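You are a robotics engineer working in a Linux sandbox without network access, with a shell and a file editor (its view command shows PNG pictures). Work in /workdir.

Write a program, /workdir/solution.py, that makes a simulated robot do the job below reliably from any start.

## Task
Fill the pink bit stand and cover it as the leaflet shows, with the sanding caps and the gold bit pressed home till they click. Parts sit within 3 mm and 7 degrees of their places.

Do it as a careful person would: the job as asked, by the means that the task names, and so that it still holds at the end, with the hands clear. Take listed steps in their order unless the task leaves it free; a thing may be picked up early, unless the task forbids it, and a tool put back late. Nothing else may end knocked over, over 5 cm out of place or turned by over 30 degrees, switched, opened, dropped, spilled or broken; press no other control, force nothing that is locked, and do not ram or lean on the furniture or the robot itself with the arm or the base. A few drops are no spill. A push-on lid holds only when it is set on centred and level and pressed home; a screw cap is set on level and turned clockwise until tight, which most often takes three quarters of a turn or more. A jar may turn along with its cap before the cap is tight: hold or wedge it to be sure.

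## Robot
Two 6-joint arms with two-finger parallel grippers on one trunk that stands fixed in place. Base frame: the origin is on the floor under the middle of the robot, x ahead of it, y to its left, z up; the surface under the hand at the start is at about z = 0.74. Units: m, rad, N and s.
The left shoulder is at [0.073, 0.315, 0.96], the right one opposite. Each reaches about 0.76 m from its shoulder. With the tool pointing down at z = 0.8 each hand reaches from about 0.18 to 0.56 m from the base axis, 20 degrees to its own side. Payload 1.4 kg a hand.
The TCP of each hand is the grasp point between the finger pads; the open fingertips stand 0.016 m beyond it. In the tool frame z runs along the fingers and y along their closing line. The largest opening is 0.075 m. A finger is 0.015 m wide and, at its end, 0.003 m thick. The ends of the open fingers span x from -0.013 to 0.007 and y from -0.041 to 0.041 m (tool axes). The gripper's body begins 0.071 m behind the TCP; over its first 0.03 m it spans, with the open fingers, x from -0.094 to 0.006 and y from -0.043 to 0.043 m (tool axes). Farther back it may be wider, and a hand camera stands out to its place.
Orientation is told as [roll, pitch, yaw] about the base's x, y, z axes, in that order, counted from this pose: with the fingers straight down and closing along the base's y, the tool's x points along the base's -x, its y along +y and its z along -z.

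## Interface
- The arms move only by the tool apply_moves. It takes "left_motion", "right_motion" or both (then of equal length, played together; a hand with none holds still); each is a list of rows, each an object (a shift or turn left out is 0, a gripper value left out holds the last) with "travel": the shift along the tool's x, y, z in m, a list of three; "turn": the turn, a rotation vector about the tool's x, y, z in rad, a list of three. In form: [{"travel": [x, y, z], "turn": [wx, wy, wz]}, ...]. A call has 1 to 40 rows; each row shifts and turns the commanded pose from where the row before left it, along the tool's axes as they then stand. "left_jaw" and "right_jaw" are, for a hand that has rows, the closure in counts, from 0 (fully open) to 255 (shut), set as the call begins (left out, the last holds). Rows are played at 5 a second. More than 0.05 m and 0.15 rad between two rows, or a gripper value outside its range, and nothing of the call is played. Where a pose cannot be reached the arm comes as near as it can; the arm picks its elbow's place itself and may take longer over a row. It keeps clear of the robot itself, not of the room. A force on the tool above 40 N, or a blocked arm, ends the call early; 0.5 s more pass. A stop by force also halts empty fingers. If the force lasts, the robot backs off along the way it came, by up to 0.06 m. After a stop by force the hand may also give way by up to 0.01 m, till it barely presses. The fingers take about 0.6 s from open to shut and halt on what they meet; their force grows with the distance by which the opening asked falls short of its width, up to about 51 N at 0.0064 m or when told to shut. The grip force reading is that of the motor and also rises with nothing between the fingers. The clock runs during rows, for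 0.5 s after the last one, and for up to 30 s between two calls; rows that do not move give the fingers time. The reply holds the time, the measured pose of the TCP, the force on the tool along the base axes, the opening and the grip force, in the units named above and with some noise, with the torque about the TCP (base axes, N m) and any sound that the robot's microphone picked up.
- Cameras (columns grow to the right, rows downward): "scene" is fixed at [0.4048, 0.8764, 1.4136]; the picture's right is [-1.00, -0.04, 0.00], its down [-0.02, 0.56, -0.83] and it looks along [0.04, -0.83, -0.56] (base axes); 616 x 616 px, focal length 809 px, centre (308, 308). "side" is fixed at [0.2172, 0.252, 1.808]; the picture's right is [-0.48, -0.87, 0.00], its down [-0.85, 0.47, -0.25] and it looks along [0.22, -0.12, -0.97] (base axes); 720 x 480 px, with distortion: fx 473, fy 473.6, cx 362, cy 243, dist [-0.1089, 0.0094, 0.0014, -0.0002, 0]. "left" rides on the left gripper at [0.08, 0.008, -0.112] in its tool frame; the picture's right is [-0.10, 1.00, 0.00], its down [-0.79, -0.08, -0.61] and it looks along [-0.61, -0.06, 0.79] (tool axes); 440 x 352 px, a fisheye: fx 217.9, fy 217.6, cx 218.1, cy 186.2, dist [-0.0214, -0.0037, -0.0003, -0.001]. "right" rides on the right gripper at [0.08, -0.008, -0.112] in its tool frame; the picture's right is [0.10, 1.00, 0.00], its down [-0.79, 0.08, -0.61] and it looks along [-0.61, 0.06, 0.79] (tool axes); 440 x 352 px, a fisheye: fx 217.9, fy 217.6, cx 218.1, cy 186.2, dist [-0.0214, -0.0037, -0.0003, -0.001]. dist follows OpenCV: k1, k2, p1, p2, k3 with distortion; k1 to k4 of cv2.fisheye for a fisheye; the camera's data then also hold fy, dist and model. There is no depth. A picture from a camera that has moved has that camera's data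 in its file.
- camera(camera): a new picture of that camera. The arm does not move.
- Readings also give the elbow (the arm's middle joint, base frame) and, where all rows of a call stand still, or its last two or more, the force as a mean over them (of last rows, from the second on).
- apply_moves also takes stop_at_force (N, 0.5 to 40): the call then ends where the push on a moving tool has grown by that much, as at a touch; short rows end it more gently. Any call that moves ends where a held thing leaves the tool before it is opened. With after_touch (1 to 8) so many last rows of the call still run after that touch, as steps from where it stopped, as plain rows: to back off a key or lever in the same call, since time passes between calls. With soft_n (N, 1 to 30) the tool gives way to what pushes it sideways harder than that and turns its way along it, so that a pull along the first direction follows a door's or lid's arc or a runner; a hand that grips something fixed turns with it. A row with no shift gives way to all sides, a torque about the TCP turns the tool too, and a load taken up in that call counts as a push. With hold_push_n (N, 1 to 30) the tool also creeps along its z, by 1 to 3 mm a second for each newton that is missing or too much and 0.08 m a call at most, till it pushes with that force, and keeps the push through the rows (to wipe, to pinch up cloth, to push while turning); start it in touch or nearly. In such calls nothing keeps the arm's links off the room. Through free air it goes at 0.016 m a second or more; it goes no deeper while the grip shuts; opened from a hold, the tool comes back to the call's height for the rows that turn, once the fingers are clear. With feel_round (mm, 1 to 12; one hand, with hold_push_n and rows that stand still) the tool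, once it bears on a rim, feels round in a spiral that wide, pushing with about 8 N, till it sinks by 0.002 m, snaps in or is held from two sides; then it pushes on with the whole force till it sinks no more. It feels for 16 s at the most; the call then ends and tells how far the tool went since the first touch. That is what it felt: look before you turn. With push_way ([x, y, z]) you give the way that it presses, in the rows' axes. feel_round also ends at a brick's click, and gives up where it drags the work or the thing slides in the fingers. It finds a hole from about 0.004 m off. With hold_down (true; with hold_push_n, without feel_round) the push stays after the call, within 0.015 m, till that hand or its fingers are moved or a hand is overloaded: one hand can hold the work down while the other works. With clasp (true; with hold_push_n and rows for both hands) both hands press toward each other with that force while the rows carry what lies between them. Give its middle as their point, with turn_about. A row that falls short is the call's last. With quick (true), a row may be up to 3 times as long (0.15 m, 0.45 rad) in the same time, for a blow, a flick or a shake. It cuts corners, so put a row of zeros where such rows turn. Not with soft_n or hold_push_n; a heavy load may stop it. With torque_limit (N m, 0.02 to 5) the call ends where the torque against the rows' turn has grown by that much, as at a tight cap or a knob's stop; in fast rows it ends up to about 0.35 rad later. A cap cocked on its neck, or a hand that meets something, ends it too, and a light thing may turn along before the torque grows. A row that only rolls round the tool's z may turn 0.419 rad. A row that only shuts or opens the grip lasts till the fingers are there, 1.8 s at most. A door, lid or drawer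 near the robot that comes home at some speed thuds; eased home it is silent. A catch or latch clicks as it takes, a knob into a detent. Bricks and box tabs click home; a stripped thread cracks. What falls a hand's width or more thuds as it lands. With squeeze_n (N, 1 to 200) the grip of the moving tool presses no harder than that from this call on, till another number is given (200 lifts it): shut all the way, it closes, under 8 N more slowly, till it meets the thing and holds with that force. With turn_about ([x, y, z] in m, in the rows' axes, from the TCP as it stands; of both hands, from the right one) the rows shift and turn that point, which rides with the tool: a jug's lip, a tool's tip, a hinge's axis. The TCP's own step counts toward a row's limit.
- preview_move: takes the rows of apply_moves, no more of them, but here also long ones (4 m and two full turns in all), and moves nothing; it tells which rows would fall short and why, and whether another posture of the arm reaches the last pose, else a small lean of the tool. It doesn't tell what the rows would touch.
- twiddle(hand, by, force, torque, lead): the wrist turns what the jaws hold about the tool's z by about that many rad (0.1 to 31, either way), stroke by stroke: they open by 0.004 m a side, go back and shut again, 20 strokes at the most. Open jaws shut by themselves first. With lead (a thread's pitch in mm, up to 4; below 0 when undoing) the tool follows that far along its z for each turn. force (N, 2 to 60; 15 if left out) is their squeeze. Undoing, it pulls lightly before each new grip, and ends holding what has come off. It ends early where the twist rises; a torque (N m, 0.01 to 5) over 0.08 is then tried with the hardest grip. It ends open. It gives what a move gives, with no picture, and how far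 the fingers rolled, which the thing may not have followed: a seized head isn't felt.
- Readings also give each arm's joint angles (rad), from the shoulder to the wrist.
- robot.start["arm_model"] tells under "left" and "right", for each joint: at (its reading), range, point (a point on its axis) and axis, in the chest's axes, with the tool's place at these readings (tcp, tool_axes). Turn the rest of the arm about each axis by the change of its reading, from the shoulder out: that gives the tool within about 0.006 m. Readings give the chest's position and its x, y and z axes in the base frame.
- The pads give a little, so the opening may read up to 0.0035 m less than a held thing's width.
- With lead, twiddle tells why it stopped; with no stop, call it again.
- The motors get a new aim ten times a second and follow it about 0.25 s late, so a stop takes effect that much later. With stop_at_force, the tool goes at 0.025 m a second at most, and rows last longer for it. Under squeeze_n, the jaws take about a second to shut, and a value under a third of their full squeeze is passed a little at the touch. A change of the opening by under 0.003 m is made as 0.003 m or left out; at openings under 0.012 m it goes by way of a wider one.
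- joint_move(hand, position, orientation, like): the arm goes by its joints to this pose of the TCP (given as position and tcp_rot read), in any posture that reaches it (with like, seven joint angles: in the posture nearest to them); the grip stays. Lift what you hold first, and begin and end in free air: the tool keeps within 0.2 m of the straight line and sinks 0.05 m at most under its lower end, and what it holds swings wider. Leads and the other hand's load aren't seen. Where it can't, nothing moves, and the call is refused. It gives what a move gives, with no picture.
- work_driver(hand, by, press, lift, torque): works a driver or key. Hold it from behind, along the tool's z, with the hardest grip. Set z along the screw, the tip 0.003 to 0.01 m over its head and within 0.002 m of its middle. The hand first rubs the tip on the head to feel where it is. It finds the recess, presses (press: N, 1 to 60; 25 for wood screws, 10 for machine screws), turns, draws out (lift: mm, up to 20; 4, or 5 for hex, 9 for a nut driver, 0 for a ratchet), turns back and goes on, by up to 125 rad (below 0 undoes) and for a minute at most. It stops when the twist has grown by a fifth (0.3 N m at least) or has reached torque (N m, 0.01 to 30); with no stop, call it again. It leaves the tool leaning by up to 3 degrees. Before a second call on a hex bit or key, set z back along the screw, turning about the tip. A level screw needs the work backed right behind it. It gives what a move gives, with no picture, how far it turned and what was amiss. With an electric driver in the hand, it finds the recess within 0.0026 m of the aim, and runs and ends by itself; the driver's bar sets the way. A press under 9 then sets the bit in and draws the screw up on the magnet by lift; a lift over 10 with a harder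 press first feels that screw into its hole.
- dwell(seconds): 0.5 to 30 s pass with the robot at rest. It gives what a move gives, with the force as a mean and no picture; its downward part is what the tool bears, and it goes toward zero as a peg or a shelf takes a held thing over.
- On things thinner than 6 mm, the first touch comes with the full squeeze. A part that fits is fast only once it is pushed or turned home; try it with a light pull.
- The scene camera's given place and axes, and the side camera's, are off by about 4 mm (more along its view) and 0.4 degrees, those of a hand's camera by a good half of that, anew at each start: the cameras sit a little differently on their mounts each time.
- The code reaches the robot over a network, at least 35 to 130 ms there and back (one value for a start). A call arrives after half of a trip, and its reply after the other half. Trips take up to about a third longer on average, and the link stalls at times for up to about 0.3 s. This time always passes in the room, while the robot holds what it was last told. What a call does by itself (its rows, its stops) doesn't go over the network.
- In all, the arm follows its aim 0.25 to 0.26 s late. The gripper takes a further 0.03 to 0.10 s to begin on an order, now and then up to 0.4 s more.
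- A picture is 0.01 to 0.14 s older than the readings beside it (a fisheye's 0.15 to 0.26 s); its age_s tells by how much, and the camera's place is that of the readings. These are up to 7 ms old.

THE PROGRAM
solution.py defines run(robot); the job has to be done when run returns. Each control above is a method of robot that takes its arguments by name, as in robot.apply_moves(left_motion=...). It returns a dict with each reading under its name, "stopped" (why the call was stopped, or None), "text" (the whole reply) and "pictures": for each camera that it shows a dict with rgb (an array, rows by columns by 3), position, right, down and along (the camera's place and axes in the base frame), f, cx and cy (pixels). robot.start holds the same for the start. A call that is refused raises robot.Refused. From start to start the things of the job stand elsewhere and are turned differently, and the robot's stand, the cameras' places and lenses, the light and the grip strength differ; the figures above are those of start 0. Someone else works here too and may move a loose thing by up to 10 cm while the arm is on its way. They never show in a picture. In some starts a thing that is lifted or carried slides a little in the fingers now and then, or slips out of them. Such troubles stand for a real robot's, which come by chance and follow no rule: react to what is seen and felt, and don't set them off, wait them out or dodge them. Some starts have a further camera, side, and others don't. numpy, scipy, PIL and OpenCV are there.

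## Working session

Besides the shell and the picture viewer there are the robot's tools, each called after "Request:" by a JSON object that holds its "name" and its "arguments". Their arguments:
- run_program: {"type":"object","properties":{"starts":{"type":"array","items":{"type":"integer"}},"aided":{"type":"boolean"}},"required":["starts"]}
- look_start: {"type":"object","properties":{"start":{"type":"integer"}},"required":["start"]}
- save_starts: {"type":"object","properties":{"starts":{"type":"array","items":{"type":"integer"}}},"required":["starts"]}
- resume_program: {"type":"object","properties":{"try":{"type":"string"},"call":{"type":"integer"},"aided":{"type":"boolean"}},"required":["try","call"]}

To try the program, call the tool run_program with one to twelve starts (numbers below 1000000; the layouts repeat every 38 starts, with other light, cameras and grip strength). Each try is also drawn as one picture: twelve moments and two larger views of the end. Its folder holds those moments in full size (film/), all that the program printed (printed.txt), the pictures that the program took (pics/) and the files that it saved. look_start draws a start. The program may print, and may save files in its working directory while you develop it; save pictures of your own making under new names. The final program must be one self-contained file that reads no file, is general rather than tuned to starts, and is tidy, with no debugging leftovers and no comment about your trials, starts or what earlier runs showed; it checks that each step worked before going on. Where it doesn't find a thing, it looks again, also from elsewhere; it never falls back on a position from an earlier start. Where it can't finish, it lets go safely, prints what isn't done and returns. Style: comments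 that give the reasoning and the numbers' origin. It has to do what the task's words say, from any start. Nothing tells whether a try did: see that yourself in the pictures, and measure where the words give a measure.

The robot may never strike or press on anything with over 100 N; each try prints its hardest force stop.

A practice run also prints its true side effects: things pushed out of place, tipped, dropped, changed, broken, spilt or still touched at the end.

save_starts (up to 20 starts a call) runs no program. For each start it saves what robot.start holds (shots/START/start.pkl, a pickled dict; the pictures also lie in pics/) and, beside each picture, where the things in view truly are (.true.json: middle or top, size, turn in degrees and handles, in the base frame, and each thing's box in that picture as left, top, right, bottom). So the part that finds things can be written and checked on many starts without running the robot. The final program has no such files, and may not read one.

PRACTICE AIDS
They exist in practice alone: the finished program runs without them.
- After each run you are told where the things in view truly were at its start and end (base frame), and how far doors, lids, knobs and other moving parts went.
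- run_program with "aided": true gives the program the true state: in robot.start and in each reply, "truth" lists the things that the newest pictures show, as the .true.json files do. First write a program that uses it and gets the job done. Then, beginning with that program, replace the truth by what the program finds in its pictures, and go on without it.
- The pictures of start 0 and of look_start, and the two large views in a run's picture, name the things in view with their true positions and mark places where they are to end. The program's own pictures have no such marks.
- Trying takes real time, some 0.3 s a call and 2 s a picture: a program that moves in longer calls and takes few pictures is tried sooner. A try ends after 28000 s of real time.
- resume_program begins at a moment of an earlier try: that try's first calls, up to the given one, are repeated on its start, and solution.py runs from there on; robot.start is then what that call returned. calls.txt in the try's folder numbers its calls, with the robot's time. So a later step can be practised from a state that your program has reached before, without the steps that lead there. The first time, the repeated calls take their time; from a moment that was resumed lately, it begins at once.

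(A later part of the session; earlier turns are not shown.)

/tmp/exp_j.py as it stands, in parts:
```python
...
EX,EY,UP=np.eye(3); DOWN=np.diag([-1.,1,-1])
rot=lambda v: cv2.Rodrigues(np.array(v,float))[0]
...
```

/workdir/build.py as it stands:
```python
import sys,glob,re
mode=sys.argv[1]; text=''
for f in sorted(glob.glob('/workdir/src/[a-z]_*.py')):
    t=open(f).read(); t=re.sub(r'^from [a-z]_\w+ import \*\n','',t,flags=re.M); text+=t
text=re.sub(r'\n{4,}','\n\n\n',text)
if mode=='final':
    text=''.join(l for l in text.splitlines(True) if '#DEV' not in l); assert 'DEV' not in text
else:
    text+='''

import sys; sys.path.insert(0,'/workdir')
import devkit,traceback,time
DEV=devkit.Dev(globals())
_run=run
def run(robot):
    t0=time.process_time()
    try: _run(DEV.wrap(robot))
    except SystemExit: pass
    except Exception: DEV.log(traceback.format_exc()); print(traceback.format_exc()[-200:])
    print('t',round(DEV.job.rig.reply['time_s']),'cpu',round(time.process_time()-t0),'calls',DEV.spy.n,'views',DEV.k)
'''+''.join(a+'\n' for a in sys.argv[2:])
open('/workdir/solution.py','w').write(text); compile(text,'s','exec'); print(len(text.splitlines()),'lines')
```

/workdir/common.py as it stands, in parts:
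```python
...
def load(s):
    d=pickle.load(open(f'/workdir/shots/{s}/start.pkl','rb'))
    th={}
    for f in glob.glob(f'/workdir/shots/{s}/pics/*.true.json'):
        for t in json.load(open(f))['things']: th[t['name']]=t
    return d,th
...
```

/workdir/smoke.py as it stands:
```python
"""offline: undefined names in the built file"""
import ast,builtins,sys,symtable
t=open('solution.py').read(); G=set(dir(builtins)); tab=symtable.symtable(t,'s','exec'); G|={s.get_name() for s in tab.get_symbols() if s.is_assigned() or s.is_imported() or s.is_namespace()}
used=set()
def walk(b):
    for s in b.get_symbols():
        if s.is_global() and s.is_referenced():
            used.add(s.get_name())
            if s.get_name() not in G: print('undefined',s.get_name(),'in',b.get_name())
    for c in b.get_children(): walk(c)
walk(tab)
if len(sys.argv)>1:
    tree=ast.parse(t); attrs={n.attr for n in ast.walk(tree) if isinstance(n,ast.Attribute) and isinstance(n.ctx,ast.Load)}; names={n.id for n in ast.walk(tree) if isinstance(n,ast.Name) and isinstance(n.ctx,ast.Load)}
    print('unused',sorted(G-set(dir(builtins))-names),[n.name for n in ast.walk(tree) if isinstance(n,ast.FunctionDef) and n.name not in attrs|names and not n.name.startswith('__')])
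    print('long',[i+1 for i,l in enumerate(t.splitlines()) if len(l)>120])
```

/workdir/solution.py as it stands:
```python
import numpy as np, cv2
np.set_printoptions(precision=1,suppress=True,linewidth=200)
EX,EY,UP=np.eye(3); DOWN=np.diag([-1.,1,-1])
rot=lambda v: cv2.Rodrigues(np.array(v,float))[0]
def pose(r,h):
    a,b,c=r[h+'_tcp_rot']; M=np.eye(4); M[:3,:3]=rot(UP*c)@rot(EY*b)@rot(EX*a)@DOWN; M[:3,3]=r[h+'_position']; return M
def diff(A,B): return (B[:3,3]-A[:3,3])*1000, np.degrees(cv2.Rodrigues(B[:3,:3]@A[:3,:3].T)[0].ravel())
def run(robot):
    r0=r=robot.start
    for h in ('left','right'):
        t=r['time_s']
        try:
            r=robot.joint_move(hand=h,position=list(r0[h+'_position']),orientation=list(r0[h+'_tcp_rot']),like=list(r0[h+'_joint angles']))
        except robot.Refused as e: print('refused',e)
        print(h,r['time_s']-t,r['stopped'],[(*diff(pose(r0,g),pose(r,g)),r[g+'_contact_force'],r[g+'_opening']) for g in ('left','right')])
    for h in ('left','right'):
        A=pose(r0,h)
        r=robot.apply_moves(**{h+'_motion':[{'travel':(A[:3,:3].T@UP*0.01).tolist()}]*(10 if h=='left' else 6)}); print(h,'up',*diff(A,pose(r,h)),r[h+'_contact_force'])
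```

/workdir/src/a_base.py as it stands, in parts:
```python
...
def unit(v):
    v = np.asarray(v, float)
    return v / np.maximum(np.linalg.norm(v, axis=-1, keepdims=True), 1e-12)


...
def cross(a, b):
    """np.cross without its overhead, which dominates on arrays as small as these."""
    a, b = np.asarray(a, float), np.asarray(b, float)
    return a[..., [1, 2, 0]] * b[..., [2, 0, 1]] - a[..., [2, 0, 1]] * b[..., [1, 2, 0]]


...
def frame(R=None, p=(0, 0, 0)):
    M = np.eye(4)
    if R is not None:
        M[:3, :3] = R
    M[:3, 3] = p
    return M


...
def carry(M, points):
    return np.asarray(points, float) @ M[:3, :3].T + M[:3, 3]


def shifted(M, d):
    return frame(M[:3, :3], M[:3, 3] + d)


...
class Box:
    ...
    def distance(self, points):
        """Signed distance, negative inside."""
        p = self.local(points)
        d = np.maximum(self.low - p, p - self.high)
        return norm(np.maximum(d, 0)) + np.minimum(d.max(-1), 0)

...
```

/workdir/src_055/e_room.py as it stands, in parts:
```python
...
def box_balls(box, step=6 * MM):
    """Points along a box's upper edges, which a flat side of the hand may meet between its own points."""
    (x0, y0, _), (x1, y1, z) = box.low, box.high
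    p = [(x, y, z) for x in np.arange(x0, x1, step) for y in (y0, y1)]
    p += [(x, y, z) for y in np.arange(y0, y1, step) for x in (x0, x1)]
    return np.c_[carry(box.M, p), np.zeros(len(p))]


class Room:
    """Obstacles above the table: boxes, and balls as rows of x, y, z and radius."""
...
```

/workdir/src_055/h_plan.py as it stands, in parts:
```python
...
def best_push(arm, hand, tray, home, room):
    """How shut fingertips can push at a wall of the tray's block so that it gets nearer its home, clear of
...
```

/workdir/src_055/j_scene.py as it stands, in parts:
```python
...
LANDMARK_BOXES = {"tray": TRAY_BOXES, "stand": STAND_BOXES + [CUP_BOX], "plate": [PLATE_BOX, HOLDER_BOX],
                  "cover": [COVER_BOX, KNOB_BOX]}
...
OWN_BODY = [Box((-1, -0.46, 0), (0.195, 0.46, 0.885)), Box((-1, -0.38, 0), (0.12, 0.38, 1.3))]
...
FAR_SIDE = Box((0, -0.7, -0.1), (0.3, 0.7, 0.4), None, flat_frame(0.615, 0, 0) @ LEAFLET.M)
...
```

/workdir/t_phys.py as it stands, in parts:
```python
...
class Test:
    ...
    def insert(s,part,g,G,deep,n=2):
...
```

```bash
cd /workdir; grep -B3 -A1 "<<.*left the tool" runs/04[78]_start*/log.txt runs/055_start*/log.txt | grep -v "tray share\|SETBACK" | cut -c1-170 | sed 's/runs\///; s/log.txt//; s/; the commanded.*//' | head -150
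```

```text
047_start1000/-  [v24 look l  call 73]
047_start1000/-draw t 160 ahead -0.2 drawn 2.1 F [1.0, -1.3, -4.6] pin 14.5 op 10.8 tilt 0.35 true [0.496, 0.233, 0.772] 3 ref [0.577, 0.255, 0.765]
047_start1000/:   << 74 ['stopped in row 2 (left hand): the held thing left the tool
--
047_start1000/-  [v49 look l  call 176]
047_start1000/-draw t 389 ahead 0.9 drawn 3.2 F [-1.3, 0.5, -5.3] pin 11.8 op 10.2 tilt 0.24 true [0.491, 0.241, 0.767] 3 ref [0.57, 0.245, 0.766]
047_start1000/:   << 177 ['stopped in row 11 (left hand): the held thing left the tool
--
047_start1000/-  [v152 gauge r  call 510]
047_start1000/-  gauge yellow 0.88 foot shift [-1.5  0.  -0.2] swing -1
047_start1000/-goal risk 0.0 slant 13
047_start1000/:   << 511 ['heard: thud, thud, thud', 'stopped in row 8 (left hand): the held thing left the tool
--
047_start1000/-recheck 0.3 0.0 [-0. -0.  0.] ['stand', 'tray']
047_start1000/-miss [0.1 0.4 0.6] push -0.1
047_start1000/-  [v274 down r  call 1011]
047_start1000/:   << 1012 ['stopped in row 3 (right hand): the held thing left the tool
--
047_start1001/-  [v72 gauge r  call 287]
047_start1001/-  gauge pink 0.9 foot shift [0.3 0.  0.8] swing 1
047_start1001/-goal risk 0.0 slant 20
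047_start1001/:   << 288 ['stopped in row 13 (left hand): the held thing left the tool
--
047_start29/-miss [-0.   0.5 -1. ] push 5.4
047_start29/-  [v191 down l  call 727]
047_start29/-  shut 6 7.2 4.3 [1.2, 3.1, 1.2] t 1389.3
047_start29/:   << 729 ['stopped in row 2 (left hand): the held thing left the tool
--
048_start1140/-recheck 0.56 1.0 [2.4 1.2 0. ] ['tray']
048_start1140/-miss [ 0.1  0.1 -0.5] push 0.9
048_start1140/-  [v22 down l  call 74]
048_start1140/:   << 75 ['stopped in row 9 (left hand): the held thing left the tool
048_start1140/:   << 76 ['stopped in row 1 (left hand): the held thing left the tool
--
048_start1140/-  [v47 look l  call 159]
048_start1140/-draw t 375 ahead 0.6 drawn 11.1 F [0.4, 1.7, -0.7] pin 11.8 op 10.6 tilt 1.04 true [0.519, 0.324, 0.767] 5 ref [0.556, 0.258, 0.766]
048_start1140/:   << 160 ['stopped in row 12 (left hand): the held thing left the tool
--
048_start1140/-  [v89 look l  call 323]
048_start1140/-draw t 700 ahead -0.2 drawn 2.3 F [-2.3, 2.1, 0.0] pin 12.7 op 11.0 tilt 0.41 true [0.52, 0.331, 0.767] 0 ref [0.571, 0.273, 0.766]
048_start1140/:   << 324 ['stopped in row 35 (left hand): the held thing left the tool
--
048_start1140/-  [v104 look l  call 388]
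048_start1140/-draw t 838 ahead -0.1 drawn 2.7 F [-3.0, -0.3, 1.6] pin 15.0 op 11.0 tilt 1.37 true [0.532, 0.351, 0.767] 6 ref [0.591, 0.303, 0.766]
048_start1140/:   << 389 ['stopped in row 20 (left hand): the held thing left the tool
--
048_start1143/-  [v25 look l  call 82]
048_start1143/-draw t 162 ahead -1.0 drawn 6.1 F [-2.3, -0.8, -5.9] pin 12.9 op 11.5 tilt 0.6 true [0.465, 0.253, 0.769] 1 ref [0.527, 0.183, 0.765]
048_start1143/:   << 83 ['stopped in row 15 (left hand): the held thing left the tool
--
048_start1143/-goal risk 0.0 slant 51
048_start1143/-  [v223 look l s call 881]
048_start1143/-  [v224 look l s call 883]
048_start1143/:   << 884 ['stopped in row 2 (left hand): the held thing left the tool
--
048_start1150/-  [v224 gauge r  call 907]
048_start1150/-  gauge purple 0.77 foot shift [-7.9  0.   5.4] swing -2
048_start1150/-goal risk 0.01 slant 1
048_start1150/:   << 908 ['heard: thud, thud', 'stopped in row 6 (left hand): the held thing left the tool
--
048_start1152/-  [v31 look l  call 92]
048_start1152/-draw t 218 ahead 5.6 drawn 9.7 F [1.0, 0.3, -6.6] pin 11.1 op 10.2 tilt 2.82 true [0.494, 0.239, 0.777] 3 ref [0.576, 0.262, 0.769]
048_start1152/:   << 93 ['stopped in row 7 (left hand): the held thing left the tool
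--
048_start1152/-recheck 0.63 1.0 [-0.8 -0.   0. ] ['tray']
048_start1152/-miss [ 0.3 -0.   0.4] push -0.6
048_start1152/-  [v49 down l  call 180]
048_start1152/:   << 181 ['stopped in row 5 (left hand): the held thing left the tool
--
048_start1153/-recheck 0.3 0.0 [-0. -0.  0.] ['tray', 'stand']
048_start1153/-miss [-1.4  0.2 -0. ] push 0.8
048_start1153/-  [v126 down l  call 505]
048_start1153/:   << 506 ['stopped in row 5 (left hand): the held thing left the tool
--
048_start1154/-  [v211 gauge r  call 766]
048_start1154/-  gauge small cap 0.86 foot shift [-0.9  0.   3.4] swing -2
048_start1154/-goal risk 0.0 slant 52
048_start1154/:   << 767 ['heard: thud', 'stopped in row 6 (left hand): the held thing left the tool
--
055_start2001/-  [v22 look r  call 60]
055_start2001/-   tray lift [ 0.9 -1.7  0.8]
055_start2001/:   << 62 ['heard: thud', 'stopped in row 13 (right hand): the held thing left the tool
--
055_start2004/-  [v135 gauge r  call 457]
055_start2004/-  gauge pink 0.91 foot shift [ 1.4  0.  -1.7] swing 0
055_start2004/-goal risk 0.0 slant 2
055_start2004/:   << 458 ['heard: thud, thud, thud', 'stopped in row 9 (left hand): the held thing left the tool
--
055_start2004/-poke [-1.3 -0.3] [-1.5 -0.7] [ 4.  -0.5] depth 2.5 lag 5.9 push 5.5 
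055_start2004/-  [v225 look r s call 809]
055_start2004/-poke [-0.5  0.2] [-0.6  0.1] [2.1 0.1] depth 4.2 lag 4.2 push 4.1 
055_start2004/:   << 823 ['stopped in row 2 (right hand): the held thing left the tool
--
055_start2005/-  shut 200 10.6 58.8 [4.4, -2.1, 1.6] t 574.1
055_start2005/-width 10.6 planned 12.0
055_start2005/-lay pink left risk 0.06 slant 121 w 12.0 open 18 z [0.26, -0.45, -0.86] foot [27.1  0.  -2.6] h [1.6]
055_start2005/:   << 313 ['heard: thud', 'stopped in row 15 (left hand): the held thing left the tool
--
055_start2011/-  [v28 look l  call 91]
055_start2011/-draw t 207 ahead 6.7 drawn 4.7 F [2.0, 1.5, -2.7] pin 16.8 op 9.7 tilt 3.39 true [0.525, 0.338, 0.779] 8 ref [0.515, 0.267, 0.768]
055_start2011/:   << 92 ['stopped in row 12 (left hand): the held thing left the tool
--
055_start2011/-  [v60 look l  call 212]
055_start2011/-draw t 490 ahead -2.6 drawn 23.9 F [0.9, 2.1, 5.0] pin 14.6 op 9.2 tilt 0.97 true [0.536, 0.347, 0.776] 12 ref [0.519, 0.27, 0.765]
055_start2011/:   << 213 ['stopped in row 12 (left hand): the held thing left the tool
--
055_start2011/-  [v104 look l  call 421]
055_start2011/-draw t 868 ahead 0.0 drawn -0.0 F [-1.8, -1.5, 1.1] pin 18.3 op 11.5 tilt 0.62 true [0.549, 0.356, 0.765] 46 ref [0.503, 0.31, 0.766]
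055_start2011/:   << 422 ['stopped in row 25 (left hand): the held thing left the tool
--
055_start2011/-  shut 6 12.0 5.3 [0.7, -0.1, -0.1] t 1443.1
055_start2011/-  shut 200 11.0 59.2 [0.5, -1.9, 1.7] t 1444.6
055_start2011/-width 11.0 planned 12.0
055_start2011/:   << 685 ['stopped in row 4 (left hand): the held thing left the tool
--
055_start2011/-miss [-0.1  0.2 -0. ] push 1.1
055_start2011/-  [v228 down l  call 724]
055_start2011/-  shut 6 12.0 5.7 [-0.2, 0.3, -0.5] t 1537.4
055_start2011/:   << 726 ['stopped in row 5 (left hand): the held thing left the tool
```

```bash
cd /workdir; grep -A40 "heard: snap" runs/055_start2011/log.txt | tail -1; sed -n 1103,1400p runs/055_start2011/log.txt | grep "^push\|SETBACK" | cut -c1-220; sed -n 300,320p runs/055_start2001/log.txt | cut -c1-250; grep -B6 -A3 "passed its limit" runs/055_start20*/log.txt | grep -v 2001 | cut -c1-230
```

```text
  [v456 look l  call 1692]
push left 0.32 [76.4  8.9 -0.1  0.  -0.1 69.1] [-69. -50.  11.] [ 24.4 -65.6   0. ] [ 0.  0. -1.]
pushed [ 23.2 -62.7   0.1] [-2.8, 0.4, 1.6]
push left 0.23 [ 39.1 -12.5   0.1  -0.1  -0.   53.7] [-69.  -49.9  11.3] [ 41.  -56.7  -0. ] [ 0.  0. -1.]
pushed [ 38.2 -54.5  -0.3] [-0.2, -0.2, -0.7]
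push left 0.21 [  0.3 -23.5  -0.1  -0.   -0.   38.5] [-69.  -50.   11.2] [ 24.7 -19.8   0. ] [ 0.  0. -1.]
pushed [ 20.9 -19.1  -0.6] [-4.1, 0.5, 2.1]
push left 0.21 [-10.4 -24.4  -0.1  -0.1  -0.   34.7] [-36.8 -86.6  11.2] [11.5 16.4 -0. ] [ 0. -0. -1.]
pushed [10.1 15.4  1.4] [-4.2, -0.7, 0.2]
push left 0.21 [-10.4 -24.4  -0.   -0.1  -0.   34.8] [-27.3 -86.6  11.3] [11.5 16.4  0. ] [ 0. -0. -1.]
pushed [11.3 14.8  1. ] [-3.7, -1.0, 0.4]
push left 0.21 [-10.4 -24.4   0.   -0.1  -0.   34.8] [-35.8 -86.6  11.3] [11.5 16.4  0. ] [ 0. -0. -1.]
pushed [11.4 13.5 -0.1] [-3.2, -0.2, 1.4]
push left 0.21 [-10.4 -24.4   0.1  -0.1  -0.   34.8] [-36.6 -86.6  11.4] [11.5 16.4  0. ] [ 0. -0. -1.]
pushed [10.6 15.6  0.6] [1.3, -0.9, 0.4]
push left 0.21 [-10.4 -24.4   0.1  -0.1  -0.   34.8] [-36.8 -86.6  11.4] [11.5 16.4 -0. ] [ 0.1 -0.  -1. ]
pushed [11.  15.8 -0.8] [-3.8, -0.2, 1.9]
push left 0.21 [-10.4 -24.5   0.1  -0.1  -0.   34.8] [-36.8 -86.6  11.5] [11.5 16.4  0. ] [ 0. -0. -1.]
pushed [12.  15.1 -0.1] [-4.2, 0.5, 0.2]
push left 0.21 [-10.4 -24.5   0.1  -0.1  -0.   34.8] [-36.8 -86.6  11.5] [11.5 16.4  0. ] [ 0.1  0.  -1. ]
pushed [ 8.9 13.7  0.3] [-3.3, -0.7, 1.9]
  fit small mandrel m0.65 [529, 68, 779] [0.0, 0.0, 1.0] err [-1.2 -0.5 -1.1] tilt 2
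options [(np.float64(0.03), 'small mandrel', True)]
take small mandrel left risk 0.03 slant 30 w 6.6 open 23 z [0.47, -0.17, -0.87] foot [17.4  0.  40.5] h [32.]
  [v132 look l ts call 475]
recheck 0.51 1.0 [-1.2  0.4  0. ] ['tray', 'stand']
miss [-0.6  0.1  0.1] push 0.9
  [v133 down l  call 482]
   << 483 ['stopped in row 1 (left hand): the force on the tool passed its limit at 40 N (the readings are from after the stop); the commanded pose is now the measured one'] stopped in row 1 (left hand): the force on the tool passed its limit at 40 N
!!!!! SETBACK the left arm stopped: stopped in row 1 (left hand): the force on the tool passed its limit at 40 N (the readings are from after the stop); the commanded pose is now the measured one
  shut 6 6.2 18.4 [-2.8, 1.7, 1.2] t 872.0
  shut 200 6.2 18.3 [-2.9, 1.9, 0.8] t 873.7
  shut 200 6.2 50.2 [-0.8, 0.8, 1.6] t 876.7
width 6.2 planned 6.6
  [v134 look l  call 489]
   tray share 0.7
   tray lift [ 1.  -1.8  0.8]
  [v135 gauge r  call 494]
  gauge small mandrel 0.92 foot shift [-0.1 -0.   1.5] swing 0
goal risk 0.0 slant 30
  [v136 look l s call 496]
  [v137 look l s call 498]
--
runs/055_start2010/log.txt-take medium mandrel right risk 0.10 slant 59 w 9.4 open 21 z [-0.31, 0.5, -0.81] foot [29.2  0.  31.3] h [1.3]
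runs/055_start2010/log.txt-  [v172 look r s call 670]
runs/055_start2010/log.txt-recheck 0.63 1.0 [ 0.8 -0.8  0. ] ['stand']
runs/055_start2010/log.txt-miss [ 0.2 -0.2 -0.5] push 1.9
runs/055_start2010/log.txt-  [v173 down r  call 674]
runs/055_start2010/log.txt-  shut 6 10.7 22.0 [0.2, -0.6, 0.2] t 1244.5
runs/055_start2010/log.txt:   << 676 ['stopped in row 2 (right hand): the force on the tool passed its limit at 40 N (the readings are from after the stop); the commanded pose is now the measured one'] stopped in row 2 (right hand
runs/055_start2010/log.txt:!!!!! SETBACK the right arm stopped: stopped in row 2 (right hand): the force on the tool passed its limit at 40 N (the readings are from after the stop); the commanded pose is now the measured one
runs/055_start2010/log.txt-  shut 200 9.2 59.2 [-1.0, -0.6, 0.5] t 1246.9
runs/055_start2010/log.txt-width 9.2 planned 9.4
runs/055_start2010/log.txt-  [v174 gauge l  call 683]
```

```bash
cd /workdir; cat > /tmp/t_push.py <<'EOF'
import sys,glob,pickle,numpy as np
sys.path.insert(0,'/workdir/src')
import builtins
class D:
    def __getattr__(s,k): return lambda *a,**k: None
builtins.DEV=D()
from k_job import *
np.set_printoptions(precision=1,suppress=True,linewidth=200)
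rng=np.random.default_rng(int(sys.argv[1])); arms={h:Arm(h) for h in HANDS}; tot=[]
for st in [2011]+list(range(2000,2011)):
    fs=sorted(glob.glob(f'/workdir/runs/055_start{st}/views/*.pkl')); last=pickle.load(open(fs[-1],'rb')); home=pickle.load(open(fs[15],'rb'))['bodies']['tray']
    B=last['bodies']; boxes=[b.at(B[n]) for n in B if n!='tray' for b in LANDMARK_BOXES[n]]
    room=Room(boxes+OWN_BODY+[FAR_SIDE],[NO_LOAD])
    for k in range(2):
        if st==2011 and k==0: tray=B['tray']
        else:
            while True:
                piv=carry(home,(rng.uniform(-.05,.05),rng.uniform(-.06,.06),0)); a=rng.choice([-1,1])*rng.uniform(25,70)*DEG
                tray=shifted(frame(rot(UP*a),piv)@frame(None,-piv)@home,np.r_[rng.normal(size=2)*0.02,0])
                if room.distance(carry(tray,box_balls(TRAY_BOXES[0],0.015)[:,:3])).min()>0.002: break
        tr=[]
        for n in range(11):
            d,t=gap(tray,home); tr.append(f'{d*1000:.0f}/{t/DEG:.0f}')
            if not(d>0.035 or t>21*DEG) or n==10: break
            plan,stroke=min((best_push(arms[h],h,tray,home,room) for h in HANDS),key=lambda o:o[0].risk)
            if plan.risk>1: continue
            inward=unit(stroke); lever=(carry(plan.pose,THUMB)+RUN_UP*inward-tray[:3,3])*(1,1,0); s=stroke-RUN_UP*inward
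            turn=cross(lever,s)[2]/(0.07**2+lever@lever); R=rot(UP*turn)
            tray=frame(R@tray[:3,:3],tray[:3,3]+lever-R@lever+s); tr[-1]+=f'({plan.risk:.2f})'
        tot.append((n,d<0.05 and t<30*DEG)); print(st,n,*tr,flush=True)
print(np.mean(tot,0))
EOF
time OMP_NUM_THREADS=1 python /tmp/t_push.py 0
```

```text
2011 1 27/35(0.16) 29/20
2011 1 11/26(0.13) 23/17
2000 3 43/49(0.20) 18/35(0.16) 32/22(0.11) 26/9
2000 3 51/58(0.27) 40/43(0.19) 15/33(0.14) 24/20
2001 3 26/44(0.21) 3/39(0.19) 32/27(0.08) 11/12
2001 4 20/42(0.21) 28/34(0.17) 14/30(0.14) 9/24(0.12) 19/15
2002 4 22/56(0.26) 36/41(0.19) 27/32(0.14) 16/22(0.10) 11/16
2002 3 33/47(0.21) 22/37(0.14) 22/22(0.10) 21/11
2003 2 20/39(0.17) 29/25(0.11) 26/11
2003 4 38/53(0.26) 34/43(0.16) 14/29(0.13) 15/22(0.10) 12/16
2004 1 25/35(0.14) 25/21
2004 3 43/51(0.21) 25/37(0.16) 19/27(0.12) 14/20
2005 1 29/30(0.09) 8/15
2005 3 58/47(0.20) 30/33(0.15) 7/26(0.11) 20/16
2006 4 76/59(0.30) 45/49(0.22) 29/36(0.16) 16/26(0.12) 14/20
2006 5 31/58(0.27) 21/49(0.22) 24/39(0.17) 20/29(0.13) 15/21(0.10) 11/16
2007 2 26/26(0.16) 30/22(0.13) 29/17
2007 4 63/37(0.18) 36/25(0.18) 37/24(0.16) 36/18(0.13) 33/12
2008 2 28/38(0.14) 12/23(0.11) 19/14
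2008 2 39/44(0.19) 16/34(0.15) 27/19
2009 3 55/50(0.23) 35/38(0.16) 14/28(0.12) 21/16
2009 2 25/27(0.13) 13/22(0.09) 14/11
2010 2 44/41(0.19) 37/27(0.12) 22/17
2010 2 30/31(0.14) 14/24(0.09) 17/13
[2.7 1. ]
real	2m49.139s
user	2m30.161s
sys	0m18.498s
```

```bash
cd /workdir; python build.py final && python smoke.py x && cp solution.py final_c.py; python build.py dev
```

```text
3155 lines
unused ['_'] []
long []
3205 lines
```

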